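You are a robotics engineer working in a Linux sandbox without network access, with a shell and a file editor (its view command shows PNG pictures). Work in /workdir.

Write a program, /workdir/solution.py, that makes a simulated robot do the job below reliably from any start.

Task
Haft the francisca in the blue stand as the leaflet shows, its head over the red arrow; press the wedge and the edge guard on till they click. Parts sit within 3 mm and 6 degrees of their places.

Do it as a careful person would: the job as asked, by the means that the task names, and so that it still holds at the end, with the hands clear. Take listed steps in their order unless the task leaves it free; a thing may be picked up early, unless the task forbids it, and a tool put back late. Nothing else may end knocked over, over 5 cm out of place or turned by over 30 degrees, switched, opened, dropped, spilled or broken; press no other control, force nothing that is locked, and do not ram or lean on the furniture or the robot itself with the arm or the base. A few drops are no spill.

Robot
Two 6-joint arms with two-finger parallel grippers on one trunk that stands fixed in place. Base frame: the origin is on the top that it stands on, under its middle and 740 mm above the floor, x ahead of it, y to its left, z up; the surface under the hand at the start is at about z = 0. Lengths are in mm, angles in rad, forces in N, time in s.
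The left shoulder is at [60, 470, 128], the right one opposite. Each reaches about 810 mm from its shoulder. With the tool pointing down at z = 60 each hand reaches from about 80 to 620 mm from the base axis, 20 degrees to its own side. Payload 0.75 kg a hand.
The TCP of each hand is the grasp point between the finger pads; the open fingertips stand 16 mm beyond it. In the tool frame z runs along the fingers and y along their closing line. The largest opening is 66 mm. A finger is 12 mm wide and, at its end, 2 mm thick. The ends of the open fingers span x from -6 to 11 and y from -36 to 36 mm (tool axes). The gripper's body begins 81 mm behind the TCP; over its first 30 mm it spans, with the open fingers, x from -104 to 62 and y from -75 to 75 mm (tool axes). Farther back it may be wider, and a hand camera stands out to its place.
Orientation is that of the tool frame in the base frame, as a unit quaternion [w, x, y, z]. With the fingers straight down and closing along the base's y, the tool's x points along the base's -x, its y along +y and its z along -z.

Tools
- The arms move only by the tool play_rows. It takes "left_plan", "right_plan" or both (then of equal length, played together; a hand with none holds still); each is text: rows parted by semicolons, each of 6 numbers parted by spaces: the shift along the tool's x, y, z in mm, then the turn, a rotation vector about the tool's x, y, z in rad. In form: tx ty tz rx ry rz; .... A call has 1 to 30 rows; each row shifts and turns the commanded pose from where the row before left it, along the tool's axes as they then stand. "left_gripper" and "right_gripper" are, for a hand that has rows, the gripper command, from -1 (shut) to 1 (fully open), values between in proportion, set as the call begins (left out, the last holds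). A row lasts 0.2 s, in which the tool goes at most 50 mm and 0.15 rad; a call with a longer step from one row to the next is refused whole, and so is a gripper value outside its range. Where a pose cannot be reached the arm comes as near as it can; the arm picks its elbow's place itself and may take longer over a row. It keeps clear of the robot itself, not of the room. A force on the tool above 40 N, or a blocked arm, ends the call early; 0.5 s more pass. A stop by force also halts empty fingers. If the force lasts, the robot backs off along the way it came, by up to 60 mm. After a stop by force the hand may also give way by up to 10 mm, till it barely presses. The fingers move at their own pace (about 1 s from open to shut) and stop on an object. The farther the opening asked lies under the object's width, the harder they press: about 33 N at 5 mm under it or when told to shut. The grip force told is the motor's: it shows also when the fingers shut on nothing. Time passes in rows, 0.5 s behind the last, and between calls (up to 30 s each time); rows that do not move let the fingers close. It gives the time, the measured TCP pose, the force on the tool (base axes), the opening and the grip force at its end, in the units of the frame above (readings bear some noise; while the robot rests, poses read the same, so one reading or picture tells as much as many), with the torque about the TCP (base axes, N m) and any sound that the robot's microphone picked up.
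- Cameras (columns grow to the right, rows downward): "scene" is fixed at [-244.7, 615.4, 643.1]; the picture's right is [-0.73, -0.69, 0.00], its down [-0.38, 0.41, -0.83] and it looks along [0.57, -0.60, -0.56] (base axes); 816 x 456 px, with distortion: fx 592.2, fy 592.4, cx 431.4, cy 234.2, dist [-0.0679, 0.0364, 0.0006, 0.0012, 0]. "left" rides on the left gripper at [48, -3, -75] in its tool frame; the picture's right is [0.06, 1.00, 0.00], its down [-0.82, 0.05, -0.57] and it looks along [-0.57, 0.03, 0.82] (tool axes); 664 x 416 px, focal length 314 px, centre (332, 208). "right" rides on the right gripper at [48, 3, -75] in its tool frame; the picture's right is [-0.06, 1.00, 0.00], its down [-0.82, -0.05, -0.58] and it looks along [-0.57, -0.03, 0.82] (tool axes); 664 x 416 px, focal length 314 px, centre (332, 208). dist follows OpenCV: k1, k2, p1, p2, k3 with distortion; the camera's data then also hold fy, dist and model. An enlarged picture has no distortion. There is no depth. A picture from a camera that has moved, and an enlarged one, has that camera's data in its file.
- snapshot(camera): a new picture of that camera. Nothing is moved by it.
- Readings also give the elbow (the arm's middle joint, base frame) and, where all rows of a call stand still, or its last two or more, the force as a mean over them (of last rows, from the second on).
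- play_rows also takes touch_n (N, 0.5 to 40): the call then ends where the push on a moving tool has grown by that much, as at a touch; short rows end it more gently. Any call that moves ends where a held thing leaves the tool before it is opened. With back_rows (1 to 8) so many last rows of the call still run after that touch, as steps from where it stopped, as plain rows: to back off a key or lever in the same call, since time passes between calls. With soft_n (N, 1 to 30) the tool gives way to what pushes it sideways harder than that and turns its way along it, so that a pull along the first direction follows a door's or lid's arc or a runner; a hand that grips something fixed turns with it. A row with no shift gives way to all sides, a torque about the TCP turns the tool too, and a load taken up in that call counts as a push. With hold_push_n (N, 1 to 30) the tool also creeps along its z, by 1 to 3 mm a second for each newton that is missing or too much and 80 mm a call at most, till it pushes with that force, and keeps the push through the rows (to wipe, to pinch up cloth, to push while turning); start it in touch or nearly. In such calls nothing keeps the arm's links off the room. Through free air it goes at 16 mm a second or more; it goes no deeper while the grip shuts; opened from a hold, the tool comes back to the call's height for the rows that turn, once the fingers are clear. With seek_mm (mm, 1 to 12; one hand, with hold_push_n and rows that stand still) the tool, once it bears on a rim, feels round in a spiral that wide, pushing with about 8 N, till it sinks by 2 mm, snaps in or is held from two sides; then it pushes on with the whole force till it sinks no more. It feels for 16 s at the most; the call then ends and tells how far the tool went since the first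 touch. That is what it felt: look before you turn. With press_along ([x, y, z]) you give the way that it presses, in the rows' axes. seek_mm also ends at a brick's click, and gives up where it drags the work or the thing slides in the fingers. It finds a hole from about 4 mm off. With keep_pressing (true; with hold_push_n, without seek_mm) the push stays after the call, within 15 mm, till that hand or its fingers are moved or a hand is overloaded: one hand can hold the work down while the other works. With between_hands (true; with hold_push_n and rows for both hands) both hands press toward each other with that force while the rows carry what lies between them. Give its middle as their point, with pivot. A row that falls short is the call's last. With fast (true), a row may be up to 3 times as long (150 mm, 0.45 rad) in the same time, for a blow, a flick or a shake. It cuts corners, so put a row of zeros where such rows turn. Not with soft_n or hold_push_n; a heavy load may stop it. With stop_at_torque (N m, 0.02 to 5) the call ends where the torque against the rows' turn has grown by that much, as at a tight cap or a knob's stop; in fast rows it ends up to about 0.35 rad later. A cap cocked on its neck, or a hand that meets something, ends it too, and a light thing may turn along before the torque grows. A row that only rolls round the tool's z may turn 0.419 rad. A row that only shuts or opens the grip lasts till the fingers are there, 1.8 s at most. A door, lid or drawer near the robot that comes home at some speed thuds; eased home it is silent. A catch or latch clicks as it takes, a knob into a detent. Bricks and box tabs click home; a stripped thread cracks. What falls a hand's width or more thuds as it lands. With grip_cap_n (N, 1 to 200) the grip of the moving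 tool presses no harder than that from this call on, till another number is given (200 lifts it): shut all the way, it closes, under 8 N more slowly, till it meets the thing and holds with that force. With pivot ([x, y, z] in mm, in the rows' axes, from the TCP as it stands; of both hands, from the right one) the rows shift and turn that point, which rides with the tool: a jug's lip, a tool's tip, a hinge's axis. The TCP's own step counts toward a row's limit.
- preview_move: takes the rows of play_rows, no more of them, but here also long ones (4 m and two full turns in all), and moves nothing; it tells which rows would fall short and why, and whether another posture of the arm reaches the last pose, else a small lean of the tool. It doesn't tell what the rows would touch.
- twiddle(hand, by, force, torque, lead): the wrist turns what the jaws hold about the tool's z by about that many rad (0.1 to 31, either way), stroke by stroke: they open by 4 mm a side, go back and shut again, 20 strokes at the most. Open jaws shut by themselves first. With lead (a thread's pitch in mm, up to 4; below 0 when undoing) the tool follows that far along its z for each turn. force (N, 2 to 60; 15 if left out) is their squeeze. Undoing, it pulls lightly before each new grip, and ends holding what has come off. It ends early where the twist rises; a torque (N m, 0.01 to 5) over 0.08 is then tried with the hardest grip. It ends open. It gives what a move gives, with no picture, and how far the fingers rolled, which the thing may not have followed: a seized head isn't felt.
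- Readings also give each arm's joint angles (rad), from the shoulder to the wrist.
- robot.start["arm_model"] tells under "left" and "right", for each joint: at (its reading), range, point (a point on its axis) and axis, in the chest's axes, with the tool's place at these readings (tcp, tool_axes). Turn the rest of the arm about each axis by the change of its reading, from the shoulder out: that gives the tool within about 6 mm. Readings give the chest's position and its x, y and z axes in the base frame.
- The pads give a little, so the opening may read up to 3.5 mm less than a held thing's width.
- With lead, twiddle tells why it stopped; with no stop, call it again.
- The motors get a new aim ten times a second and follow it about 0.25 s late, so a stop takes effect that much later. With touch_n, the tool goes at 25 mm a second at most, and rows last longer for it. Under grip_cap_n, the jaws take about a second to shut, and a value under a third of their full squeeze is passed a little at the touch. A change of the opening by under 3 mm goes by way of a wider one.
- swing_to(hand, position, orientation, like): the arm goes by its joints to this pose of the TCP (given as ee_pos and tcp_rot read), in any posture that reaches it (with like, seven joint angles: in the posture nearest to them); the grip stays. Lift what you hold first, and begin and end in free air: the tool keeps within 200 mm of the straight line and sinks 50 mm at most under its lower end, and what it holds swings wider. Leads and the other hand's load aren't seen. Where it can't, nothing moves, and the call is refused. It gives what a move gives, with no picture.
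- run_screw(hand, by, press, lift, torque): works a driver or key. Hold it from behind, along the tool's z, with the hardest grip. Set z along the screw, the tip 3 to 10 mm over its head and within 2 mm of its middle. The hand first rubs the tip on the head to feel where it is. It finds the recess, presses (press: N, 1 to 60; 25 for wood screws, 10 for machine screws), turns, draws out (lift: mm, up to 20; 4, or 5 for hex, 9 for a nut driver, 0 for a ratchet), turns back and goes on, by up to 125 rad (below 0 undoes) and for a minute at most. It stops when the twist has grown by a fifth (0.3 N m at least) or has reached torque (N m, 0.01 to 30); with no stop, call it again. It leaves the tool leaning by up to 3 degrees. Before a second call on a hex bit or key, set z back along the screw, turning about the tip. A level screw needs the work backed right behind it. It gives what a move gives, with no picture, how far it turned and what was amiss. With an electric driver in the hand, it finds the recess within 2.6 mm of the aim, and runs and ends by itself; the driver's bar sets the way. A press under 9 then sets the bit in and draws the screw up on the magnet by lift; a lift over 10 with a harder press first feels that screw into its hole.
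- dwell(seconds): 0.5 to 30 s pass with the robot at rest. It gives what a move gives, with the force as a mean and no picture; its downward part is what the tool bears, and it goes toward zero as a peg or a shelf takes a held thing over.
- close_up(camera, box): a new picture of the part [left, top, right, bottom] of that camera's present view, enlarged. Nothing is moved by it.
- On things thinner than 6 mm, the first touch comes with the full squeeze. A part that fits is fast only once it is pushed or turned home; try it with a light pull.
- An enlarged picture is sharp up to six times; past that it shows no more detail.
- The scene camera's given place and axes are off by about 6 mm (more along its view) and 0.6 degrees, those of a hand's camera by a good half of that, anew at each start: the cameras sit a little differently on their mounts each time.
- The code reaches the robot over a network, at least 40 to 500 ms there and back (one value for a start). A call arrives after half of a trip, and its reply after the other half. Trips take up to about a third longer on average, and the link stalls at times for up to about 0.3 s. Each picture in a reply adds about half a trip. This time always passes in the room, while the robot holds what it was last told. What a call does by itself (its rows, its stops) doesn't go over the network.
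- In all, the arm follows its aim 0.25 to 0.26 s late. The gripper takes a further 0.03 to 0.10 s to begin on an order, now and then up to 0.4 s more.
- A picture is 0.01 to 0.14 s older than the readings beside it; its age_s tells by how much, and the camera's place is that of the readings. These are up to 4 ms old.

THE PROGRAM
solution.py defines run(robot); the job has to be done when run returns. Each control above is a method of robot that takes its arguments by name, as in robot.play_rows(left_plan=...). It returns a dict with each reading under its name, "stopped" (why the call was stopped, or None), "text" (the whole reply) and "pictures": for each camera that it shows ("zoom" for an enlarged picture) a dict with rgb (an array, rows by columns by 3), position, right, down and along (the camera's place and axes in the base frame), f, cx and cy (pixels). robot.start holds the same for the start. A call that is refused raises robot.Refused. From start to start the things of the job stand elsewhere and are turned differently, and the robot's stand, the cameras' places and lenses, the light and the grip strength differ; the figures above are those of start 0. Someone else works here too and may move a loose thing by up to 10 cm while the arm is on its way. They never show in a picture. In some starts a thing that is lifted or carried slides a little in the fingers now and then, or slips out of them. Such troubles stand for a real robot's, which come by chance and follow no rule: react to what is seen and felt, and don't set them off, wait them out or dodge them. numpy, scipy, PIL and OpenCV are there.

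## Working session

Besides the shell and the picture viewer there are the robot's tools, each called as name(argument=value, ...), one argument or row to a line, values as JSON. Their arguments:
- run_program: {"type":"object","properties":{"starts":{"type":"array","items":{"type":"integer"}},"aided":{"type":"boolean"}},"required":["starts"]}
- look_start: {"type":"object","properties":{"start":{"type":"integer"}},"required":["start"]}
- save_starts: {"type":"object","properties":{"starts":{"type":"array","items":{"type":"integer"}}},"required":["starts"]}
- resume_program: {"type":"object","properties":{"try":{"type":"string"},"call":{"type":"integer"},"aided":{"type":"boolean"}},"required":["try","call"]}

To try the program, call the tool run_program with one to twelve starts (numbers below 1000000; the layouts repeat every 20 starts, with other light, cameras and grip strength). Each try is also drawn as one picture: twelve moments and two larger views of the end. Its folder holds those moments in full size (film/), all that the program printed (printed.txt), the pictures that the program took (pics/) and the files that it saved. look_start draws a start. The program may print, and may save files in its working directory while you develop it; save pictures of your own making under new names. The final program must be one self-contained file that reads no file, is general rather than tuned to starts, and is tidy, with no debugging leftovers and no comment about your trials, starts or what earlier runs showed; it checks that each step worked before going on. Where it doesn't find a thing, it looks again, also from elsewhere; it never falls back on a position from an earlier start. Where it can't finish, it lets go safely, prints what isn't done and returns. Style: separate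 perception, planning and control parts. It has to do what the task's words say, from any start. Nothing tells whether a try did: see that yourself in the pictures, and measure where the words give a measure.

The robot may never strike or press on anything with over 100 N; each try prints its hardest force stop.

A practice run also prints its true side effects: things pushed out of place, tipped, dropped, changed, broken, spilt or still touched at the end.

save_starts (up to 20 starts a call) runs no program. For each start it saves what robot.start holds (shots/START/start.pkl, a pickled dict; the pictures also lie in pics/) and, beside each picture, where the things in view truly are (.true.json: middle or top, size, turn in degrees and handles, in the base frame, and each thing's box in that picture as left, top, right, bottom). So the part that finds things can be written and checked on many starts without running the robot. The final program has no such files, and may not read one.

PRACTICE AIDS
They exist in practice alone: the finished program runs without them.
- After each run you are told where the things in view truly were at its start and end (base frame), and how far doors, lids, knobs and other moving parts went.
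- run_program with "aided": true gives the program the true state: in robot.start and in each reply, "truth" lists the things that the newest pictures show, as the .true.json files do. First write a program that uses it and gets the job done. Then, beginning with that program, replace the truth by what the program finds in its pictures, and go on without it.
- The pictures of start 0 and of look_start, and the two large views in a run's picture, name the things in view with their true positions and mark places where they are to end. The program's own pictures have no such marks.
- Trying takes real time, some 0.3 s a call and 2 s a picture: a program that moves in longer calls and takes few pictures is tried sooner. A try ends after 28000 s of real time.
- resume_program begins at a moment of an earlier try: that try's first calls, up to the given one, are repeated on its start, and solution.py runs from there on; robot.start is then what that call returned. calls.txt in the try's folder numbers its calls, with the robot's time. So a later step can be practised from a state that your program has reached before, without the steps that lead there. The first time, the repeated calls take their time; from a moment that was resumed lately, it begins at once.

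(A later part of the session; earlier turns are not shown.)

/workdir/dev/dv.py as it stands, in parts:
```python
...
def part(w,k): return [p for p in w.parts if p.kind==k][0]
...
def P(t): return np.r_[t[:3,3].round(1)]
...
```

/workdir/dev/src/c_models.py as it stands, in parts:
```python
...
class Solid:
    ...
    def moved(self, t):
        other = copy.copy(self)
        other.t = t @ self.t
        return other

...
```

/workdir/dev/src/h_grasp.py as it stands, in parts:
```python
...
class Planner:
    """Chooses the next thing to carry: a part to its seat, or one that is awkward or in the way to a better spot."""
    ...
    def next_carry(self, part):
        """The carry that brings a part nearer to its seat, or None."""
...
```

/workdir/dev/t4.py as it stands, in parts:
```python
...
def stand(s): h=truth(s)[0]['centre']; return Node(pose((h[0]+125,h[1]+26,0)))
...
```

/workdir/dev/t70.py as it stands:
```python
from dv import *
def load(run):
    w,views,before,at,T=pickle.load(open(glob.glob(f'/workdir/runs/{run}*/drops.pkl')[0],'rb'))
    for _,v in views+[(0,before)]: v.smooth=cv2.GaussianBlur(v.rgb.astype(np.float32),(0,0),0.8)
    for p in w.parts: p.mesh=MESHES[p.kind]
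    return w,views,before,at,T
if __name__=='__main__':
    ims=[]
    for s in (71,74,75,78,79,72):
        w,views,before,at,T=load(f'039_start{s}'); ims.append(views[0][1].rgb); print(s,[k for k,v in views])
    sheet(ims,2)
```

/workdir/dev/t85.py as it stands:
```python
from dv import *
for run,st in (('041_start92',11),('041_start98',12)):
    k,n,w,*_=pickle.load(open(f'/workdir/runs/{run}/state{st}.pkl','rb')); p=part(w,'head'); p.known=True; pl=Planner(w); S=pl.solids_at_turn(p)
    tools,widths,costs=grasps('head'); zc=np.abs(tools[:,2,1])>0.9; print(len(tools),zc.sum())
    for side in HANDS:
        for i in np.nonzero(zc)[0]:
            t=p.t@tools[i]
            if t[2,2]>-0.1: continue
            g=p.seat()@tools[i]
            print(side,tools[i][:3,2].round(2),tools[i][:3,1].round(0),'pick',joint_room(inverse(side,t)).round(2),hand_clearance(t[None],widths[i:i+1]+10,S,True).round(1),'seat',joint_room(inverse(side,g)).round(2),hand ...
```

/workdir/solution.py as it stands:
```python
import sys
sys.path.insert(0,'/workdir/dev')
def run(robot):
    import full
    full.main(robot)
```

```bash
cd /workdir/dev; cat src/l_survey.py src/m_handle.py src/n_job.py
```

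```text
class Survey:
    """Moves the cameras about till the fixtures and the missing parts are found."""

    def __init__(self, world, eyes, arms):
        self.world, self.eyes, self.arms = world, eyes, arms
        self.finder, self.coverage, self.calibrated, self.earlier = None, None, False, {}

    def find_fixtures(self):
        """Finds the stand and the leaflet with the scene camera, moving the arms out of its sight."""
        world, views = self.world, [self.eyes.view("scene").freeze(self.world.scene)]
        world.unknown = [UNSEEN_THINGS, UNSEEN_LEAFLET]
        for arm in self.arms.values():
            arm.anchor()
            arm.go(raised_tool(arm.state), 30.0)
        for swing in (0, 60 * DEG, 30 * DEG):
            for arm in self.arms.values():
                arm.park(swing)
            views.append(self.eyes.view("scene").freeze(world.scene))
            if find_stand(world, views) and find_leaflet(world, views):
                world.scene.expect(world.scene.t, 1.5, 0.2)
                world.walls = [wall.moved(world.stand.t) for wall in WALLS]
                return
        raise Trouble("the stand or the leaflet is not to be seen")

    def explore(self):
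        """Finds the fixtures, calibrates the hands on them, and finds the loose parts."""
        world = self.world
        self.find_fixtures()
        for part in world.parts:
            part.put(world.stand.t @ PLACES.get(part.kind, pose()), mm=[2, 2, 1], deg=4)
            part.known = part.examined = part.kind in PLACES
        self.begin(world.stand.t[:3, 3] - 30 * X, 600)
        for side, arm in self.arms.items():
            located = 0
            for tools in calibration_tools(arm.state, world.stand.t):
                with contextlib.suppress(Trouble):
                    located += self.look(side, tools[arm_clearance(side, inverse(side, tools), OPEN, arm.obstacles()) > 25])
            if not located:
                raise Trouble("the %s hand's camera does not find the stand" % side)
        self.calibrated = True
        self.search()

    def overview(self):
        """A view of the scene camera with both arms out of the way."""
        for arm in self.arms.values():
            arm.park()
        return self.eyes.view("scene").freeze(self.world.scene)

    def remember(self, part):
        """Keeps a view from before a wooden part is first moved, since it would hardly show on wood if it fell."""
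        if part.kind in ("haft", "wedge") and part.kind not in self.earlier:
            self.earlier[part.kind] = self.overview()

    def find_again(self, part):
        """Looks for a part that is not where it was thought to be, at first near there."""
        self.begin(part.t[:3, 3] * [1, 1, 0], 220)
        self.search()

    def begin(self, middle, radius):
        self.world.unknown = [UNSEEN_THINGS]
        self.finder, self.coverage = Finder(self.world, self.overview(), self.earlier), Coverage(self.world, middle, radius)

    def look(self, side, tools):
        """Takes a view from the first of the tool poses that can be reached, and enlarges what it brings up."""
        make_room(self.arms, side)
        self.arms[side].travel(*tools[:4])
        view, finder = self.eyes.view(side), self.finder
        located = self.eyes.locate_hand(side, view)
        if located or self.arms[side].state.doubt < 0.8 * DEG:
            node = Node(view.t, 1.5, 0.4)
            finder.wide.append(view.freeze(node))
            self.coverage.mark(view, self.world.fixtures)
            for point, border in finder.wishes(view):
                close = [other for other in finder.close if other.inside(other.project(point)[0], 2.8 * border - 78)]
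                if len(close) < 3 and all(other.chain != view.chain for other in close) and view.project(point)[1] < 520:
                    finder.close.append(self.eyes.zoom(side, point[None], border).freeze(node))
        return located

    def next_look(self, sighting):
        """A hand and its tool poses for a new view of a sighting, or else of the table where least is known."""
        found = []
        for side, arm in self.arms.items():
            solids = self.world.solids()
            if sighting:
                _, point, views = sighting
                tools = viewpoints(arm.state, [point], solids, point - views[-1].t[:3, 3], rise=0.45, ranges=(240, 300))
                found.append((len(tools), side, tools))
            else:
                tools, gain = self.coverage.tools(arm.state, solids)
                found.append((gain, side, tools))
        return max(found, key=first)[1:]

    def search(self):
        world, missing, visited = self.world, self.finder.missing(), []
        for count in range(24):
            left = self.finder.solve()
            if not self.finder.missing():
                break
            if count in (6, 15):
                self.coverage = Coverage(world, world.stand.t[:3, 3], 900)
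            left = [s for s in left if sum(np.linalg.norm(s[1] - point) < 30 for point in visited) < 2 and count % 3 < 2]
            visited += [point for _, point, _ in left[:1]]
            with contextlib.suppress(Trouble):
                self.look(*self.next_look(left[0] if left else None))
        else:
            raise Trouble("cannot find the " + " and the ".join(part.kind for part in self.finder.missing()))
        for part in missing:
            lay_flat(world, part)
        world.unknown, self.finder = [], None


class Handler:
    """Does one carry: picks the part up, takes it to its goal, lets go and checks the outcome."""

    LAG, THIN_BITE = 7.0, 3.0

    def __init__(self, world, eyes, arms, planner, carry):
        self.world, self.eyes, self.arms, self.planner, self.carry = world, eyes, arms, planner, carry
        self.part, self.side, self.arm = carry.part, carry.side, arms[carry.side]
        self.pinch, self.watched, self.likeness, self.heard = carry.grasp, False, np.inf, len(world.sounds)
        self.picks, self.first_width = [(carry.side, carry.part.t @ carry.symmetry @ carry.grasp)], carry.width

    def run(self):
        make_room(self.arms, self.side)
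        if self.pick():
            if self.carry.spot is None:
                self.fit()
            else:
                self.set_down()

    def solids(self):
        return self.world.solids([self.part])

    def lose(self, why):
        self.part.put(self.part.t)
        self.part.known = self.part.examined = False
        raise Trouble("the %s %s" % (self.part.kind, why))

    # Picking up

    def sight(self, view):
        """Measures the part where it lies in a view of the hand's own camera."""
        part, before, guesses = self.part, self.arm.state.t, nudges(self.part)
        fit = self.eyes.measure([view], [part], [part.node])
        if likeness(fit, part, self.world.bodies()) < 0.75 and part.failed_picks:
            best_guess([view], part, guesses, self.world.bodies())
            fit = self.eyes.measure([view], [part], [part.node])
        if likeness(fit, part, self.world.bodies()) < 0.55 or fit.support(part) < 0.35:
            self.arm.state.node.t = before
            self.lose("is not where it was thought to be")
        self.eyes.learn(fit)

    def examine(self):
        """Looks at a tube's oval or the wedge's taper, since only these tell how such a part is turned."""
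        part = self.part
        end = max(apply(part.t, np.outer((part.mesh.high[2], part.mesh.low[2]), Z)), key=lambda point: point[2])
        axis = part.t[:3, 0 if part.kind == "wedge" else 2]
        tools = viewpoints(self.arm.state, [end], self.world.solids(), along=axis, ranges=(150, 190, 240))
        self.arm.travel(*tools[:6])
        view = self.eyes.zoom(self.side, apply(part.t, part.mesh.v), 25)
        upright = abs(part.t[2, 2]) > np.cos(DEG)
        part.put(part.t, mm=[3, 3, 0.5 if upright else 2], deg=[0.5, 0.5, 12] if upright else 8)
        best_guess([view], part, lookalikes(part), self.world.bodies())
        self.sight(view)
        part.put(part.t, mm=[2, 2, 0.5 if upright else 2], deg=[0.5, 0.5, 0.8] if upright else 1.5)
        part.examined = True

    def pick(self):
        """Takes the part and lifts it. Returns False where a close look calls for another plan."""
        part, arm, carry = self.part, self.arm, self.carry
        part.relabel(carry.symmetry)
        start, solids = part.t, self.planner.solids_at_turn(part) if carry.spot is None else self.solids()

        def as_planned():
            return (distance(start, part.t)[1] < 20 * DEG
                    and carry.pick_room(part.t, solids)[1] < carry.pick_room(start, solids)[1] + 4)

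        arm.grip(carry.opening)
        if part.kind in (*TUBES, "wedge") and not part.examined:
            self.examine()
            if not as_planned():
                return False
        arm.travel(carry.pick_corners(part.t)[0])
        self.sight(self.eyes.view(self.side))
        if not as_planned():
            return False
        if distance(arm.state.t, carry.pick_corners(part.t)[0])[0] > 6:
            arm.go(carry.pick_corners(part.t)[0])
        arm.go(part.t @ carry.grasp @ pose(-22 * Z))
        self.sight(self.eyes.view(self.side))
        if part.kind == "wedge" and abs(part.t[2, 1]) > 0.9:
            self.pinch = inv(part.t) @ shifted(part.t @ self.pinch, -self.THIN_BITE * Z)
        self.take()
        arm.go(shifted(arm.state.t, (carry.back + 20) * Z), 5.0 if part.kind in PLACES else 10.0, free=False)
        self.check_hold([self.eyes.view(self.side)])
        return True

    def take(self):
        part, arm, carry = self.part, self.arm, self.carry
        tool, part.examined = part.t @ self.pinch, False
        arm.go(tool @ pose(-8 * Z), 10.0)
        arm.go(tool, 6.0)
        arm.settle(tool, 1.2, 2)
        arm.grip(0)
        if part.kind == "haft" and abs(arm.state.width + 1.5 - HAFT_THICKNESS) < 2 < carry.width - HAFT_THICKNESS:
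            self.follow_roll()
        if not max(carry.width - 5, SHUT) < arm.state.width < carry.width + (2 if part.kind in TUBES else 5):
            self.lose("is not between the fingers as it should be")
        arm.state.hold(part)
        carry.grasp, self.first_width = inv(part.node.t), arm.state.width

    def follow_roll(self):
        """Takes the haft to have rolled till the pads hold its flat sides, whichever way round suits its goal better."""
        part, carry, tool, found = self.part, self.carry, self.arm.state.t, []
        for closing in (tool[:3, 1], -tool[:3, 1]):
            t = pose(part.t[:3, 3], turn_onto(part.t[:3, 1], closing) @ part.t[:3, :3])
            carry.grasp, carry.width = inv(t) @ tool, HAFT_THICKNESS
            found.append((carry.place_room(self.solids())[0], t))
        part.put(max(found, key=first)[1])
        self.pinch = inv(part.t) @ tool

    def check_hold(self, views):
        """Finds how the part lies in the fingers, looking farther afield unless it shows as well as before."""
        part, others, single = self.part, self.world.bodies(), len(views) == 1
        score = likeness(Fit(views, [part], [part.node], (5, 2.5, 1.2), others), part, others)
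        if score < (0.7 if single else self.likeness - 0.06):
            score = best_guess(views, part, slips(part, self.arm.state.t), others, favour=0.15 if single else 0.03)
        self.likeness, self.carry.grasp = np.inf if single else score, inv(part.node.t)
        if score < 0.35:
            raise Trouble("the %s cannot be made out in the fingers" % part.kind)

    # Setting down

    def set_down(self):
        """Puts the part on the carry's spot, or on another one if the grasp does not suit that."""
        part, arm, carry = self.part, self.arm, self.carry
        for _ in range(3):
            suits = carry.spot is not None and carry.place_room(self.solids())[0] > LEAST_ROOM
            if not suits and not self.planner.find_spot(carry):
                raise Trouble("there is no spot for the " + part.kind)
            if distance(arm.state.t, carry.tool(carry.hover))[0] < 12:
                break
            arm.travel(carry.tool(carry.hover))
            self.check_hold([self.eyes.view(self.side)])
        arm.go(carry.tool(8), 10.0)
        self.press(4.0, -1, -15)
        self.release()
        part.put(carry.spot, mm=[3, 3, 1], deg=[0.5, 0.5, 3])
        part.moves += 1
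        self.sight(self.eyes.view(self.side))

    def press(self, lag, start, end):
        """Goes on in short steps, toward the goal and past it, till the part lags this far behind, strays or clicks."""
        for short in np.arange(start, end, -4.0):
            self.arm.follow([self.carry.tool(short)], 3.0, free=False)
            reached, off, _ = self.carry.miss()
            if reached - short > lag or off > 8 or self.clicked():
                return

    def clicked(self):
        sounds = [sound for sound in self.world.sounds[self.heard:] if sound in ("snap", "pop")]
        return self.part.kind in CLICKING and sounds[-1:] == ["snap"]

    def release(self):
        with contextlib.suppress(Trouble):
            self.arm.relax()
        self.arm.state.let_go()
        self.back_off(max(self.arm.state.width, self.carry.width - 1) + 11)

    def back_off(self, opening):
        self.arm.grip(opening)
        self.arm.go(self.arm.state.t @ pose(-self.carry.back * Z), 12.0)

    # Fitting

    def watch(self, across=None):
        """Brings the other hand's camera to where it sees the part's way in from another side."""
        other = self.arms[OTHER[self.side]]
        with contextlib.suppress(Trouble):
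            other.travel(*watch_tools(other.state, self.carry, self.solids(), across)[:6])
            self.watched = True
            self.eyes.locate_hand(other.side, self.eyes.view(other.side))

    def views(self, points):
        """The hand's own view, and enlarged ones of these points from the watching hand and the scene camera."""
        cameras = [OTHER[self.side]] * self.watched + ["scene"]
        return [self.eyes.view(self.side)] + [self.eyes.zoom(camera, points, 30) for camera in cameras]

    def measure(self, gate):
        """Measures the part in the fingers against the things that it goes on."""
        part, carry, bases = self.part, self.carry, self.world.fitted_parts()
        points = np.vstack([carry.mouth(carry.goal(gate + d)) for d in (-20, 30)])
        views, nodes = self.views(points), [body.node for body in [part] + bases]
        if part.kind in OVALS and self.first_width - self.arm.state.width > 1.2:
            part.doubt_twist(15)
        elif part.kind in TUBES:
            part.doubt_twist(3.5)
        self.eyes.measure(views, bases, [])
        self.check_hold(views[:2])
        fit = self.eyes.measure(views, [part] + bases, nodes)
        blind = blind_line(fit, views, part, bases + self.world.fixtures, points.mean(0), carry.out)
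        if blind is not None and self.watched:
            views[1:] = [view.freeze(Node(view.t, 1.5, 0.3)) for view in views[1:]]
            self.watch(blind)
            views.append(self.eyes.zoom(OTHER[self.side], points, 30))
            self.eyes.measure(views, bases, [])
            fit = self.eyes.measure(views, [part] + bases, nodes)
        self.eyes.learn(fit)
        if part.kind == "guard" and spine_evidence(part, views[1:2]) < -0.5:
            part.relabel(HALF_TURNS[2])
        carry.grasp = inv(part.node.t)
        self.check_room()

    def check_room(self):
        if self.carry.choose_lean(self.solids()) < 1:
            raise Trouble("the %s does not lie in the fingers as it should" % self.part.kind)

    def align(self, gate):
        """Holds the part just before an opening, and corrects it till it is seen to be in line."""
        carry = self.carry
        for _ in range(4):
            tool = carry.tool(gate + 14)
            self.arm.go(tool, 8.0)
            self.measure(gate)
            shift, turn = distance(tool, carry.tool(gate + 14))
            if shift < 3 and turn < 3 * DEG:
                break
        for count, short in enumerate((9, 5, 12, 8, 4, 10, 6, 3)):
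            _, off, turn = carry.miss()
            if off < 1.0 + 0.2 * count and turn < (2 + 0.3 * count) * DEG:
                return
            self.arm.go(carry.tool(gate + short), 5.0)
        raise Trouble("the %s cannot be brought in line" % self.part.kind)

    def advance(self, end, speed):
        """Moves the part along its way in, and tells whether it got to the end."""
        carry = self.carry
        for _ in range(10):
            short = max(carry.miss()[0] - 40, end)
            self.arm.go(carry.tool(short), speed, free=False)
            if carry.miss()[0] - short > self.LAG and not self.work_loose(max(carry.miss()[0] - self.LAG - 4, end)):
                return False
            if short == end and carry.miss()[0] - end <= self.LAG:
                return True
        return False

    def work_loose(self, short):
        """Circles a part that has caught under a light push, an oval also twisted either way, till it gets there."""
        part, carry = self.part, self.carry
        circle = turn_onto(Z, carry.out) @ rot_z(np.arange(17) * np.pi / 4) @ X * np.r_[np.linspace(1.5, 4, 16), 0][:, None]
        for twist in (0, 6, -12, 6) if part.kind in OVALS else (0,):
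            part.node.t = part.node.prior = part.node.t @ pose(rot=rot_z(twist * DEG))
            carry.grasp = inv(part.node.t)
            self.arm.follow(shifted(carry.tool(short), circle), 1.5, free=False)
            if carry.miss()[0] - short <= self.LAG:
                return True
        return False

    def enter(self):
        """Threads the part through its openings, and tells whether it got to just short of its seat."""
        for gate in self.carry.gates:
            if gate != self.carry.gates[0] and not self.advance(gate + 22, 12.0):
                return False
            for _ in range(3):
                self.align(gate)
                if self.advance(max(gate - 12, 10), 4.0):
                    break
            else:
                return False
        return self.part.kind in CLICKING or self.advance(7, 12.0)

    def withdraw(self):
        short, off, _ = self.carry.miss()
        if short < self.carry.hover - 10 and off < 15:
            self.arm.go(shifted(self.arm.state.t, (self.carry.hover - short) * self.carry.out), 8.0, free=False)

    def press_home(self, effort):
        """Presses the part onto its seat, and tells whether it got there."""
        if self.part.kind in CLICKING:
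            self.press(16 + 8 * effort, -1, -45)
            return self.clicked()
        self.press(4 + 4 * effort, -1, -25)
        return True

    def straighten(self):
        """Swings the head to where it belongs, by the guard that is fast on it."""
        head = self.part.base
        if self.part.kind == "guard" and abs(head.twist()) > 1.5 * DEG:
            head.node.t = head.node.prior = head.node.t @ pose(rot=rot_z(-head.twist()))
            self.arm.go(self.carry.tool(0), 4.0, free=False)

    def inspect(self):
        """Measures the part on its base, and tells whether it is there at all."""
        part, bodies = self.part, [self.part] + self.world.fitted_parts()
        views = self.views(apply(part.seat(), part.mesh.v[part.mesh.v[:, 2] < 100]))
        part.mount()
        self.eyes.measure(views, bodies[1:], [])
        best_guess(views, part, misfits(part), bodies, favour=0.12 if part.kind == "haft" else 0.05)
        if part.kind == "guard":
            part.base.node.t = part.base.node.t @ part.node.prior @ inv(part.home)
            part.mount()
        fit = self.eyes.measure(views, bodies, [body.node for body in bodies])
        if likeness(fit, part, bodies) > 0.55:
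            self.eyes.learn(fit)
            return True
        part.mount()
        return self.clicked()

    def sits(self, leeway):
        part, short = self.part, self.carry.miss()[0]
        if part.kind in CLICKING:
            return self.clicked() and (part.kind == "wedge" or abs(part.base.twist()) < (2.5 + leeway) * DEG)
        return abs(short) < 2 + leeway / 2 and abs(part.twist()) < ((4 if part.kind in TUBES else 2.5) + leeway) * DEG

    def verify(self):
        """Checks that the part sits as it should, and takes it again to set it right if it does not."""
        part, carry = self.part, self.carry
        for count in range(4):
            if not self.inspect():
                self.lose("is not to be seen in its place")
            if self.sits(count):
                return part.accept()
            if count < 3:
                self.arm.travel(part.t @ self.pinch @ pose(-carry.back * Z))
                self.take()
                if not self.clicked():
                    self.arm.go(carry.tool(max(carry.miss()[0], 0) + 4), 4.0, free=False)
                    self.advance(5, 6.0)
                    self.press_home(count + 1)
                self.straighten()
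                self.release()
        part.fitted = self.clicked()
        raise Trouble("the %s does not go home" % part.kind)

    def fit(self):
        self.check_room()
        self.withdraw()
        self.arm.travel(self.carry.tool(self.carry.hover))
        self.watch()
        for effort in range(3):
            if self.enter() and self.press_home(effort) or self.carry.threaded():
                self.straighten()
                self.release()
                return self.verify()
        raise Trouble("the %s catches on its way in" % self.part.kind)

    # After trouble

    def recover(self):
        """Leaves the hand empty and clear, with the part put down, fitted after all, or noted as missing."""
        part, arm, carry = self.part, self.arm, self.carry
        part.failed_picks += self.picks
        self.picks = []
        if arm.state.held:
            arm.grip(0)
        if arm.state.held and arm.state.width >= SHUT and not self.clicked() and not carry.threaded():
            if carry.spot is None:
                self.withdraw()
            make_room(self.arms, self.side)
            self.set_down()
        elif arm.state.held:
            in_line = carry.spot is None and carry.miss()[1] < 15
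            self.release()
            part.known = False
            if in_line:
                self.verify()
        elif distance(arm.state.t, part.t @ self.pinch)[0] < carry.back - 10:
            self.back_off(carry.opening)

    def abandon(self):
        """As a last resort, lowers the part straight down till it rests on something and lets go."""
        part, height = self.part, apply(self.part.t, self.part.mesh.v)[:, 2].min()
        if self.arm.state.held:
            self.carry.spot = shifted(part.t, -height * Z)
            with contextlib.suppress(Trouble):
                self.press(4.0, height, -15)
            self.release()
            part.known = False


# ======================================================================================
# The job
# ======================================================================================

class Job:
    """Takes the parts in the leaflet's order, till all are fitted or the troubles are too many."""

    MOST_CARRIES, MOST_TROUBLES, MOST_REPEATS = 40, 16, 4

    def __init__(self, robot):
        reading = robot.dwell(seconds=1.0)
        pictures = {side: robot.snapshot(camera=side)["pictures"][side] for side in HANDS}
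        self.world = world = World(reading, {**pictures, "scene": robot.start["pictures"]["scene"]})
        self.eyes, self.arms = Eyes(robot, world), {side: Arm(robot, world, side) for side in HANDS}
        self.survey, self.planner = Survey(world, self.eyes, self.arms), Planner(world)
        self.prepared, self.troubles = False, collections.Counter()
        for side in HANDS:
            self.eyes.find_mount(side, self.eyes.view(side, pictures[side]))

    def pending(self):
        return [part for part in self.world.parts if not part.fitted]

    def attempt(self, action):
        """Does a step, and tells whether it worked. Whatever goes wrong, the robot must still be made safe."""
        try:
            action()
        except Exception as trouble:
            print("Trouble:", trouble)
            self.troubles[str(trouble)] += 1
            return False
        return True

    def next_carry(self):
        """At first the moves that clear the way for any part, then those for the part whose turn it is."""
        for part in [] if self.prepared else self.pending():
            self.planner.choose_ring(part)
            carry = self.planner.next_carry(part)
            if carry and carry.spot is not None:
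                return carry
        self.prepared, part = True, self.pending()[0]
        self.planner.choose_ring(part)
        for self.world.keep_outs in (WIDE_KEEP_OUTS, TIGHT_KEEP_OUTS):
            carry = self.planner.next_carry(part)
            if carry:
                return carry
        part.known = False
        raise Trouble("no hand can take the %s from where it lies" % part.kind)

    def advance(self):
        """Finds what is missing and does one carry, which ends with empty hands."""
        if not self.survey.calibrated:
            self.survey.explore()
        for part in self.pending():
            if not part.known:
                self.survey.find_again(part)
        carry = self.next_carry()
        self.survey.remember(carry.part)
        handler = Handler(self.world, self.eyes, self.arms, self.planner, carry)
        for action in (handler.run, handler.recover, handler.recover, handler.abandon):
            if self.attempt(action):
                break

    def assemble(self):
        for _ in range(self.MOST_CARRIES):
            counts = self.troubles.values()
            if not self.pending() or sum(counts) >= self.MOST_TROUBLES or max(counts, default=0) >= self.MOST_REPEATS:
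                break
            self.attempt(self.advance)

    def finish(self):
        """Takes the hands away and tells what is left to do."""
        for side in HANDS:
            self.attempt(functools.partial(make_room, self.arms, side))
        left = [part.kind for part in self.world.parts
                if not part.fitted or part.kind in ("haft", "head") and abs(part.twist()) > 6 * DEG]
        print("Not done: " + ", ".join(left) if left else "The francisca is hafted.")


def run(robot):
    job = Job(robot)
    job.assemble()
    job.finish()
```

```bash
cd /workdir/dev; (timeout 550 python t82.py 041_start95:2:haft:76 041_start95:3:haft:105 041_start95:6:haft:312 040_start91:3:haft:93 > /tmp/o1.txt 2>&1 &) ; N=b timeout 550 python t74.py 71:haft 74:haft 75:haft 79:haft 71:wedge 74:wedge 2>&1 | tail -50; sleep 5; cat /tmp/o1.txt
```

```text
news [[379.0, -209.0, 15.0], [265.0, 107.0, 5.0], [174.0, -105.0, 5.0]] [192.  30.  33.]
71:haft 2 19s [(0.89, 2, 3), (0.88, 2, 3), (0.88, 2, 3), (0.88, 2, 3)] []
71:haft 3 37s [(0.94, 3, 3), (0.83, 3, 3), (0.83, 3, 3), (0.81, 3, 3)] []
  => True [ 0.3 -3.2 -1.3] tilt 101 99
news [[495.0, 5.0, 5.0], [349.0, -98.0, 13.0], [328.0, -293.0, 15.0]] [493.  61.  15.]
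74:haft 2 21s [(0.7, 2, 73), (0.68, 2, 49), (0.68, 2, 34), (0.66, 2, 74)] []
74:haft 3 37s [(0.85, 3, 2), (0.83, 3, 2), (0.78, 3, 25), (0.76, 3, 9)] []
  => True [ 0.6 -2.   1.1] tilt 93 93
news [[242.0, 100.0, 13.0], [319.0, -238.0, 15.0], [435.0, -226.0, 5.0]] [232.  86.  21.]
75:haft 2 22s [(0.86, 2, 2), (0.84, 2, 3), (0.84, 2, 3), (0.83, 2, 2)] []
  => True [ 1.9 -0.8 -1.8] tilt 92 91
news [[374.0, -234.0, 15.0], [323.0, -41.0, 5.0], [185.0, 131.0, 5.0]] [260.  49.  16.]
79:haft 2 23s [(0.95, 2, 1), (0.95, 2, 0), (0.94, 2, 1), (0.94, 2, 1)] []
  => True [0.4 0.6 1.4] tilt 90 90
news [[321.0, 18.0, 13.0]] [319.  18.  18.]
71:wedge 2 7s [(0.73, 2, 3), (0.7, 2, 3), (0.59, 2, 202), (0.58, 2, 204)] []
71:wedge 3 14s [(0.7, 3, 3), (0.68, 3, 3), (0.65, 3, 4), (0.63, 3, 3)] []
71:wedge 4 23s [(0.65, 4, 3), (0.64, 4, 3), (0.58, 4, 203), (0.56, 4, 208)] []
71:wedge 5 27s [(0.67, 4, 3), (0.66, 4, 3), (0.63, 4, 204), (0.6, 4, 3)] [([666.0, -163.0, 26.0], 3, False), ([49.0, -12.0, 26.0], 2, False)]
71:wedge 6 25s [(0.71, 4, 3), (0.7, 4, 3), (0.7, 4, 3), (0.68, 4, 3)] [([666.0, -163.0, 26.0], 4, False)]
71:wedge 7 30s [(0.66, 4, 3), (0.66, 4, 3), (0.65, 4, 3), (0.64, 4, 3)] [([602.0, -90.0, 61.0], 4, False), ([686.0, -156.0, 11.0], 4, False), ([661.0, 167.0, 6.0], 3, False), ([145.0, 421.0, 46.0], 2, False)]
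71:wedge 8 20s [(0.65, 4, 3), (0.65, 4, 3), (0.65, 4, 3), (0.64, 4, 3)] [([50.0, 2.0, 26.0], 3, False)]
71:wedge 9 17s [(0.66, 4, 3), (0.65, 4, 3), (0.64, 4, 3), (0.64, 4, 3)] [([47.0, -14.0, 31.0], 3, False), ([50.0, 2.0, 26.0], 4, False), ([146.0, 515.0, 21.0], 3, False)]
71:wedge 10 15s [(0.86, 4, 206), (0.86, 4, 206), (0.76, 4, 209), (0.76, 4, 207)] [([146.0, 515.0, 21.0], 4, False)]
  => False [-275.4  -25.1   -6.8] tilt 88 90
news [[349.0, -98.0, 13.0], [668.0, 462.0, 5.0]] [353. -98.  10.]
74:wedge 2 4s [(0.92, 2, 2), (0.87, 2, 1), (0.86, 2, 2), (0.84, 2, 1)] []
  => True [ 0.2 -1.7 -0.6] tilt 84 86
news [[259.0, 63.0, 21.0]] [227. 114.  27.]
041_start95:2:haft:76 1 0 4s [(0.38, 1, 149), (0.37, 1, 147), (0.37, 1, 136), (0.37, 1, 81)] []
041_start95:2:haft:76 2 0 22s [(0.85, 2, 5), (0.83, 2, 4), (0.83, 2, 1), (0.81, 2, 0)] []
  => True [1.1 0.4 0.6] tilt 86 86
   plan ('right', np.float64(1.7), np.float64(52.0))
news [[259.0, 63.0, 21.0]] [227. 114.  27.]
041_start95:3:haft:105 1 0 4s [(0.75, 1, 2), (0.74, 1, 5), (0.71, 1, 75), (0.7, 1, 19)] []
041_start95:3:haft:105 2 0 18s [(0.71, 2, 2), (0.71, 1, 77), (0.69, 2, 2), (0.67, 2, 13)] []
041_start95:3:haft:105 3 0 33s [(0.71, 3, 3), (0.71, 3, 3), (0.71, 3, 3), (0.71, 3, 2)] []
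  => True [ 3.3 -0.2  0.2] tilt 86 86
   plan ('left', np.float64(3.0), np.float64(52.0))
news [[83.0, -158.0, 5.0], [243.0, 40.0, 13.0]] [  89. -193.   12.]
041_start95:6:haft:312 1 0 3s [(0.46, 1, 129), (0.41, 1, 127), (0.41, 1, 120), (0.41, 1, 111)] []
041_start95:6:haft:312 2 0 15s [(0.43, 2, 138), (0.42, 2, 126), (0.42, 2, 120), (0.41, 2, 147)] []
041_start95:6:haft:312 3 0 25s [(0.88, 1, 376), (0.88, 1, 364), (0.88, 1, 362), (0.88, 1, 342)] []
041_start95:6:haft:312 4 0 37s [(0.81, 2, 330), (0.81, 2, 318), (0.79, 2, 345), (0.79, 2, 316)] []
041_start95:6:haft:312 5 0 30s [(0.61, 3, 64), (0.6, 3, 83), (0.6, 3, 83), (0.6, 3, 83)] []
041_start95:6:haft:312 6 0 32s [(0.61, 3, 64), (0.6, 3, 83), (0.6, 3, 83), (0.6, 3, 83)] []
041_start95:6:haft:312 7 0 28s [(0.6, 4, 82), (0.6, 4, 82), (0.59, 4, 96), (0.59, 4, 82)] []
  => False [-29.5  53.6 100.1] tilt 49 91
news [[76.0, 139.0, 5.0], [267.0, 10.0, 5.0]] [243.  68.  15.]
040_start91:3:haft:93 1 0 2s [(0.49, 1, 43), (0.48, 1, 43), (0.47, 1, 89), (0.47, 1, 82)] []
040_start91:3:haft:93 2 0 13s [(0.65, 2, 8), (0.64, 2, 9), (0.62, 2, 15), (0.61, 2, 17)] []
040_start91:3:haft:93 3 0 21s [(0.72, 3, 7), (0.69, 3, 11), (0.68, 3, 11), (0.68, 3, 4)] []
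040_start91:3:haft:93 4 0 30s [(0.77, 1, 261), (0.74, 4, 1), (0.73, 4, 4), (0.7, 4, 8)] []
  => False [-26.4  -4.7  96.3] tilt 86 91
```

```bash
cd /workdir/dev; mv drop.json drop.off.json; sed -i 's/p.known=True; pl=Planner(w)/p.known=True; p.mesh=MESHES["head"]; w.walls=[x.moved(w.stand.t) for x in WALLS]; pl=Planner(w)/' t85.py; cat > t86.py <<'E'
from dv import *
for run,st,kind in (('041_start92',11,'head'),('041_start98',12,'head'),('041_start91',12,'wedge')):
    k,n,w,*_=pickle.load(open(f'/workdir/runs/{run}/state{st}.pkl','rb')); p=part(w,kind); p.known=True
    for q in w.parts: q.mesh=MESHES[q.kind]
    w.walls=[x.moved(w.stand.t) for x in WALLS]; pl=Planner(w); t0=time.time()
    for w.keep_outs in (WIDE_KEEP_OUTS,TIGHT_KEEP_OUTS):
        c=pl.next_carry(p); print(run,kind,P(p.t),c and (c.part.kind,c.side,round(c.cost,1),c.spot is not None and P(c.spot),c.grasp[:3,2].round(2)),round(time.time()-t0))
E
(python t86.py > /tmp/o1.txt 2>&1 &) ; timeout 550 python t30.py 0 1 2 3 4 5 6 7 8 9 10 11 12 13 14 15 16 17 18 19; cat /tmp/o1.txt
```

```text
0 16 |
1 23 ring>[440 440   7] l 2.9; ring>[140  40   7] r 3.7; |
2 20 |
3 13 |
4 20 collar>[ 440 -260   14] r 0.2; ring>[ 40 140   7] l 3.7; |
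5 10 |
6 19 grip>[ 500 -440   45] r 1.2; |
7 19 ring>[ 340 -160    7] l 4.9; |
8 13 |; ring l 5.1
9 14 |
10 14 |
11 17 grip>[ 60 160  45] l 0.4; |
12 17 |; ring l 4.6
13 13 |
14 13 |
15 16 |
16 34 guard>[ 400 -200   13] r 0.0; grip>[ 40 200  45] l 2.4; |
17 17 |
18 11 |
19 14 guard>[ 120 -140   49] r 3.6; |; wedge l 4.9
041_start92 head [ 386.1 -217.9   13.8] ('head', 'right', np.float64(4.2), False, array([-0.39,  0.91, -0.11])) 1
041_start92 head [ 386.1 -217.9   13.8] ('head', 'right', np.float64(4.2), False, array([-0.39,  0.91, -0.11])) 1
041_start98 head [ 408.2 -230.4   17.7] ('head', 'right', np.float64(4.5), False, array([0., 1., 0.])) 0
041_start98 head [ 408.2 -230.4   17.7] ('head', 'right', np.float64(4.5), False, array([0., 1., 0.])) 0
041_start91 wedge [259.3  -1.5  10. ] ('wedge', 'right', np.float64(4.5), False, array([-0.71,  0.  , -0.71])) 0
041_start91 wedge [259.3  -1.5  10. ] ('wedge', 'right', np.float64(4.5), False, array([-0.71,  0.  , -0.71])) 0
```

```bash
cd /workdir/dev; cat src/h_grasp.py
```

```text
LEAST_ROOM = 2.0


def pinches(kind):
    """Where the pads may hold a part: point, closing direction, width, how deep in the jaws, cost."""
    if kind == "head":
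        return ([((x, 0, 28), Y, 17.9 - 0.124 * x, deep, abs(x - 44) / 15 + (6 - deep) / 10)
                 for x in (44, 50, 56) for deep in (0, 3, 6)]
                + [(NECK[:3, 3], NECK[:3, 2], 26, deep, 2.5 - deep / 3) for deep in (-4, -2, 0)])
    if kind == "wedge":
        return ([((x, 0, 37), Y, 6.3, deep, 1.5 + abs(x) / 4) for x, deep in ((0, 0), (5, -3), (-5, -3))]
                + [((0, y, 36), X, 20, deep, 1.0 - deep / 8) for y in (-4, 0, 4) for deep in (-5, 0)])
    if kind == "guard":
        return ([((x, 0, z), Y, 14.8, 0, abs(x) / 15 + z / 10) for x in (-20, 0, 20) for z in (0, 5)]
                + [((x, y, 0), Z, 27.6, 0, 2.0 + abs(x) / 15) for x in (-20, 0, 20) for y in (-4, 4)])
    a, b = MESHES[kind].high[:2] if kind != "haft" else (15, 10.9)
    spots = {"haft": [(z, deep, abs(z - 150) / 40 + cost) for z in (90, 120, 150, 180, 228)
                      for deep, cost in ((8, 0), (2, 0.6), (-3, 3))],
             "ring": [(s * z, deep, cost) for z, deep, cost in ((4.3, 1, 0), (4.5, 0, 0.8), (5.8, 0, 2.5)) for s in (1, -1)],
             "collar": [(z, deep, abs(z) / 12 + (2 - deep) / 2) for z in (-9, -3, 3, 9) for deep in (2, -1)],
             "grip": [(z, deep, abs(z) / 30 + (5 - deep) / 5) for z in (-36, -18, 0, 18, 36) for deep in (5, 0)]}[kind]
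    rolling = {"haft": 8.0, "ring": 0.0}.get(kind, 3.0)
    return [((0, 0, z), rot_z(turn)[:, 0], 2 * np.hypot(a * np.cos(turn), b * np.sin(turn)), deep,
             cost + rolling * np.sin(2 * turn) ** 6 + 0.8 * np.sin(2 * turn) ** 2 + 0.2 * np.cos(turn) ** 2)
            for turn in np.arange(12) * 15 * DEG for z, deep, cost in spots]


@functools.cache
def grasps(kind):
    """Tool poses in a part's frame at which it can be held, with their widths and costs."""
    quarter = np.array([0, 12, 24, 34, 45, 55, 68, 80] + [37] * (kind == "ring"))
    angles = np.unique(np.r_[quarter, 180 - quarter, 180 + quarter, 360 - quarter, 90, 270] % 360) * DEG
    tools, widths, costs = [], [], []
    for point, closing, width, deep, cost in pinches(kind):
        for y in (closing, -closing):
            x = Z if abs(y[2]) < 0.9 else unit(X - y[0] * y)
            tools.append(pose(point, np.c_[x, y, cross(x, y)] @ rot_y(angles)) @ pose(deep * Z - PAD))
            widths += [width] * len(angles)
            costs += [cost] * len(angles)
    tools, widths, costs = np.vstack(tools), np.array(widths), np.array(costs)
    fits = hand_clearance(tools, widths + 7, SOLIDS[kind]) > 1.5
    return tools[fits], widths[fits], costs[fits]


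def crowding(room):
    """The cost of working with this much room."""
    return np.where(room < LEAST_ROOM, np.inf, np.maximum(18 - room, 0) / 6 + np.maximum(6 - room, 0) * 1.5)


def awkwardness(q):
    return np.where(joint_room(q) < 0, np.inf, np.maximum(0.25 - joint_room(q), 0) * 4)


def screen(side, tools, opening, solids):
    """The cost of each tool pose taken by itself."""
    cost = awkwardness(inverse(side, tools))
    able = np.isfinite(cost)
    if able.any():
        cost[able] += crowding(hand_clearance(tools[able], opening[able], solids, True))
    return cost


def way_room(side, corners, opening, solids):
    """The least room on the tool's straight ways from corner to corner, and their cost."""
    q = inverse(side, np.vstack([line(a, b, 12) for a, b in zip(corners, corners[1:])]))
    room = arm_clearance(side, q, opening, solids, fine=True).min() if smooth(q) else -FAR
    return room, awkwardness(q).max() + crowding(room)


class Carry:
    """A hand, its grasp of a part (as turned by one of its symmetries) and the goal: a spot, or else its seat."""

    def __init__(self, part, spot, side=None, symmetry=None, grasp=None, width=0.0):
        self.part, self.spot, self.side, self.symmetry, self.grasp, self.width = part, spot, side, symmetry, grasp, width
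        self.opening, self.back, self.lean, self.cost = OPEN, 0.0, pose(), np.inf

    @property
    def gates(self):
        return self.part.gates if self.spot is None else []

    @property
    def hover(self):
        return (self.gates or [10.0])[0] + 30

    @property
    def out(self):
        """The direction from which the part comes to its goal."""
        return self.goal(1)[:3, 3] - self.goal(0)[:3, 3]

    def goal(self, short):
        """The part's pose this far short of its goal."""
        return self.part.seat(short) if self.spot is None else shifted(self.spot, short * Z)

    def tool(self, short):
        return self.goal(short) @ (self.lean if short < min(self.gates, default=0) - 15 else pose()) @ self.grasp

    def mouth(self, t):
        """Points of the part's leading end, for a pose of it."""
        return apply(t, [(x, 0, self.part.mesh.low[2]) for x in ((-40, 40) if self.part.kind == "guard" else (0,))])

    def miss(self):
        """How far the part is short of its goal, how far its leading end is off the way there, and its turn."""
        goal, out = self.goal(0), self.out
        shifts = self.mouth(self.part.t) - self.mouth(goal)
        return shifts.mean(0) @ out, np.linalg.norm(cross(shifts, out), axis=1).max(), distance(goal, self.part.t)[1]

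    def threaded(self):
        """Whether the part is so far on or in the haft that it stays there, and is better taken anew than drawn back."""
        short, off, _ = self.miss()
        depth, play = (12, 5) if self.part.kind == "wedge" else (18, 10)
        return self.part.kind not in ("haft", "guard") and self.spot is None and short < self.gates[-1] - depth and off < play

    def pick_corners(self, start):
        tool = start @ self.grasp
        return [tool @ pose(-self.back * Z), tool, shifted(tool, (self.back + 20) * Z)]

    def place_corners(self, short=0.0):
        return [self.tool(self.hover), self.tool(max(min(self.gates, default=0) - 16, short)), self.tool(short),
                self.tool(short) @ pose(-self.back * Z)]

    def pick_room(self, start, solids):
        """The room and cost of the pick, which should begin well clear of the part itself."""
        corners = self.pick_corners(start)
        room, cost = way_room(self.side, corners, self.opening, solids)
        return room, cost + max(13 - hand_clearance(corners[0], self.opening, self.part.solids(start)), 0) / 2

    def place_room(self, solids, short=0.0):
        return way_room(self.side, self.place_corners(short), self.width + 10, solids)

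    def choose_approach(self, start, solids):
        """Settles how wide the hand opens and from how far it comes. Returns the cost of the whole carry."""
        found = [(np.inf, 0.0, OPEN)]
        for self.back, cost in ((50.0, 0.0), (28.0, 1.0)):
            cost += self.place_room(solids)[1] if min(found)[0] > 3 else np.inf
            for self.opening, extra in ((self.width + 22, 0.0), (self.width + 11, 0.7)) if cost < np.inf else ():
                found.append((cost + extra + self.pick_room(start, solids)[1], self.back, self.opening))
        cost, self.back, self.opening = min(found)
        return cost

    def choose_lean(self, solids):
        """Lets a ring lean within its play where that gives the hand more room. Returns the room that must be had."""
        found, short = [], 8.0 * (self.part.kind == "wedge")
        for angle in (0, 2, -2, 4, -4) if self.part.kind == "ring" and self.gates else (0,):
            self.lean = pose(rot=exp_rot(self.grasp[:3, 1] * angle * DEG))
            room = self.place_room(solids, short)[0]
            found.append((min(room, 12) - abs(angle) / 2, room, self.lean))
        _, room, self.lean = max(found, key=first)
        return room


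def distrust(part, side, tools):
    """The cost of picking a part up much as in a carry that has failed."""
    return sum(1.5 * ((tools[..., :3, :3] * tool[:3, :3]).sum((-2, -1)) > 2.85)
               * (np.linalg.norm(tools[..., :3, 3] - tool[:3, 3], axis=-1) < 35)
               for hand, tool in part.failed_picks if hand == side)


def plan_carry(part, start, spot, solids, limit=np.inf):
    """The best hand and grasp that pick a part up at start and take it to a spot or its seat, or None."""
    (tools, widths, costs), options, blank = grasps(part.kind), [], Carry(part, spot)
    for side in HANDS:
        picks = costs + awkwardness(inverse(side, start @ tools)) + distrust(part, side, start @ tools)
        able = np.nonzero((picks < limit) & ((start @ tools)[:, 2, 2] < -0.1))[0]
        picks[able] += screen(side, start @ tools[able], widths[able] + 10, solids)
        able = able[picks[able] < limit]
        for symmetry in SYMMETRIES[part.kind]:
            holds = symmetry @ tools[able]
            cost = picks[able] + screen(side, blank.goal(0) @ holds, widths[able] + 10, solids)
            cost += awkwardness(inverse(side, blank.goal(blank.hover) @ holds))
            options += [(c, side, symmetry, i) for c, i in zip(cost, able) if c < limit]
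    best = None
    for rough, side, symmetry, i in sorted(options, key=first)[:60]:
        if best and rough > best.cost + 0.5:
            break
        carry = Carry(part, spot, side, symmetry, symmetry @ tools[i], widths[i])
        carry.cost = costs[i] + distrust(part, side, start @ tools[i]) + carry.choose_approach(start @ symmetry, solids)
        if carry.cost < (best.cost if best else limit):
            best = carry
    return best


class Planner:
    """Chooses the next thing to carry: a part to its seat, or one that is awkward or in the way to a better spot."""

    EASY = 5.5
    STAGES = {"haft": [LYING], "ring": [UPRIGHT], "grip": [UPRIGHT], "collar": [UPRIGHT],
              "head": [LYING, LYING.T], "wedge": [LYING], "guard": [UPRIGHT, ON_END]}

    def __init__(self, world):
        self.world = world

    def later(self, part):
        return self.world.parts[self.world.parts.index(part) + 1:]

    def solids_at_turn(self, part, but=None):
        """The solids as they will stand when a part's turn has come."""
        earlier = self.world.parts[:self.world.parts.index(part)]
        return (self.world.fixed_solids() + [s for p in earlier for s in p.solids(p.t if p.fitted else p.seat())]
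                + [s for p in self.later(part) if p is not but for s in p.solids()])

    def direct(self, part, start=None, but=None, limit=np.inf):
        return plan_carry(part, part.t if start is None else start, None, self.solids_at_turn(part, but), limit)

    def blockers(self, part):
        """The later parts that lie on a part or on its way into its seat."""
        poses = [*shifted(part.t, np.outer(np.arange(8, 70, 8), Z)), *line(part.seat(part.gates[0] + 30), part.seat())]
        points = apply(np.array(poses), PART_POINTS[part.kind]).reshape(-1, 3)
        return [other for other in self.later(part) if other.kind not in PLACES and clearance(points, other.solids()) < 3]

    def spots(self, part, solids):
        """Some free spots of the table within easy reach, those near the part first."""
        world, grid = self.world, spread(40, 560, -440, 440, 25, 27, 45)
        room = distances(grid, solids, 110.0)
        reach = np.min([np.abs(np.linalg.norm(grid - SHOULDER[side], axis=1) - 400) for side in HANDS], 0)
        merit = np.minimum(room, 60 + part.mesh.radius) - np.maximum(reach - 50, 0) / 2 - np.linalg.norm(grid - part.t[:3, 3], axis=1) / 30
        able = (room > 30) & (world.ground(grid) == 0) & (np.linalg.norm(grid - world.stand.t[:3, 3], axis=1) > 140)
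        found = []
        for spot in grid[able][np.argsort(-merit[able])]:
            if len(found) < 8 and all(np.linalg.norm(spot - other) > 80 for other in found):
                found.append(spot * [1, 1, 0])
        return found

    def set_downs(self, part, rests):
        """Poses in which a part can be set down on the table."""
        yaws = np.array([0, 90, 45, 135, 180, 270, 225, 315])[:8 if part.kind in PLACES else 4] * DEG
        solids = [solid for solid in self.world.solids([part]) if solid is not TABLE]
        for spot, rest, yaw in itertools.product(self.spots(part, solids), rests, yaws):
            rot = rot_z(yaw) @ rest
            t = pose(spot - rot @ part.mesh.middle * [1, 1, 0] - (part.mesh.v @ rot[2]).min() * Z, rot)
            points = apply(t, PART_POINTS[part.kind])
            if clearance(points, solids) > 10 and points[:, 0].min() > -20:
                yield t

    def staging(self, part, limit=np.inf):
        """The carry to a spot from which the part is easiest to fit, if both moves cost less than limit."""
        best, solids = None, self.world.solids([part])
        for count, spot in enumerate(self.set_downs(part, self.STAGES[part.kind])):
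            carry = plan_carry(part, part.t, spot, solids, limit)
            onward = carry and self.direct(part, spot, limit=limit)
            if onward:
                best, limit = carry, max(carry.cost, onward.cost)
            if best and limit < self.EASY - 2.5 + count / 8:
                break
        return best

    def find_spot(self, carry):
        """Gives a carry a spot that suits the grasp as it is: in a steady pose, or else as the part is held."""
        part, solids = carry.part, self.world.solids([carry.part])
        steady = [rest @ symmetry[:3, :3] for rest in self.STAGES[part.kind] for symmetry in SYMMETRIES[part.kind]]
        for rests, drop in ((steady, 0), (steady, 6), ([part.t[:3, :3]], 0), (steady, 14), ([part.t[:3, :3]], 14)):
            for spot in self.set_downs(part, rests):
                carry.spot = shifted(spot, drop * Z)
                if carry.place_room(solids)[0] > 5:
                    return True
        return False

    def choose_ring(self, part):
        """Gives the first of the rings' seats to the ring that is easier to fit there."""
        for other in self.later(part):
            if other.kind == part.kind:
                costs = [self.direct(part, t, other) for t in (part.t, other.t)]
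                if costs[1] and (not costs[0] or costs[1].cost < costs[0].cost - 0.5):
                    part.trade_places(other)

    def next_carry(self, part):
        """The carry that brings a part nearer to its seat, or None."""
        direct, blockers = self.direct(part), self.blockers(part)
        cost = direct.cost if direct else np.inf
        if cost < self.EASY and not blockers:
            return direct
        near = [other for other in self.later(part) if other.kind not in PLACES and other not in blockers
                and min(clearance(t[None, :3, 3], other.solids(), 200.0) for t in (part.t, part.seat())) < 160]
        blockers += [other for other in near if self.direct(part, but=other, limit=cost - 1.5)]
        for other in blockers + [part] + (near if direct is None else []):
            carry = other.moves < 2 + 2 * (direct is None) and self.staging(other, cost - 1 if other is part else np.inf)
            if carry:
                return carry
        return direct


def camera_tools(arm, target, ranges, pitches, headings):
    """Tool poses from which a hand's camera has the target a little above the finger tips' line."""
    rots = tool_rot(*np.array(list(itertools.product(headings, pitches))).T)
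    sight = arm.mount.t[:3, :3] @ unit([0, -0.2, 1])
    return np.vstack([pose(target - rots @ (arm.mount.t[:3, 3] + r * sight), rots) for r in ranges])


def viewpoints(arm, sights, solids, across=None, along=None, rise=0.0, ranges=(190, 240, 300)):
    """Tool poses for looking at some points, best first: clear, across or along a line, and from high enough."""
    target, side = np.mean(sights, 0), arm.side
    tools = camera_tools(arm, target, ranges, np.arange(35, 101, 13) * DEG, np.arange(-180, 180, 15) * DEG)
    q = inverse(side, tools)
    tools, q = tools[joint_room(q) > 0.05], q[joint_room(q) > 0.05]
    if not len(q):
        return []
    room = arm_clearance(side, q, OPEN, solids)
    tools, q, room = tools[room > 18], q[room > 18], room[room > 18]
    if not len(q):
        return []
    eyes = (tools @ arm.mount.t)[:, :3, 3]
    rays = np.array(sights)[None] - eyes[:, None]
    between = eyes[:, None, None] + rays[:, :, None] * np.linspace(0.2, 0.85, 14)[:, None]
    spans = np.linalg.norm(target - eyes, axis=1)
    cost = 4 * (clearance(between, [solid for solid in solids if solid is not UNSEEN_THINGS]) < 3).mean(1)
    cost += (FAR - room) / 12 + spans / 300 + awkwardness(q) + 0.1 * np.abs(q - arm.posture).sum(1)
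    cost += 6 * np.maximum(rise - (eyes - target)[:, 2] / spans, 0) * (rise > 0)
    for direction, weight in ((across, 3), (along, -4)):
        if direction is not None:
            cost += weight * ((target - eyes) @ unit(direction) / spans) ** 2
    return list(tools[np.argsort(cost)])
```

```bash
cd /workdir/dev; cat > build.sh <<'E'
#!/bin/bash
cat /workdir/dev/src/*.py > /workdir/solution.py
python -c "import sys; sys.path.insert(0,'/workdir'); import solution; print('ok', len(open('/workdir/solution.py').readlines()))"
E
chmod +x build.sh; ./build.sh; head -40 ../solution.py
```

```text
ok 2929
"""Hafts the francisca: haft, ring, grip, ring, collar, head, then wedge and edge guard.

Parts of this file: geometry and kinematics, models of the things, perception, planning,
control, and the job itself. Lengths are in mm, poses are 4x4 matrices in the base frame.
"""
import collections
import contextlib
import copy
import functools
import itertools
import operator
import re

import cv2
import numpy as np
from scipy.spatial.transform import Rotation

# ======================================================================================
# Geometry and kinematics
# ======================================================================================

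X, Y, Z = np.eye(3)
DEG = np.pi / 180
first = operator.itemgetter(0)


def unit(v):
    v = np.asarray(v, float)
    return v / max(np.linalg.norm(v), 1e-12)


def cross(a, b):
    a, b = np.asarray(a, float), np.asarray(b, float)
    return np.stack([a[..., 1] * b[..., 2] - a[..., 2] * b[..., 1],
                     a[..., 2] * b[..., 0] - a[..., 0] * b[..., 2],
                     a[..., 0] * b[..., 1] - a[..., 1] * b[..., 0]], -1)


def exp_rot(w):
    return cv2.Rodrigues(np.array(w, float))[0]
```

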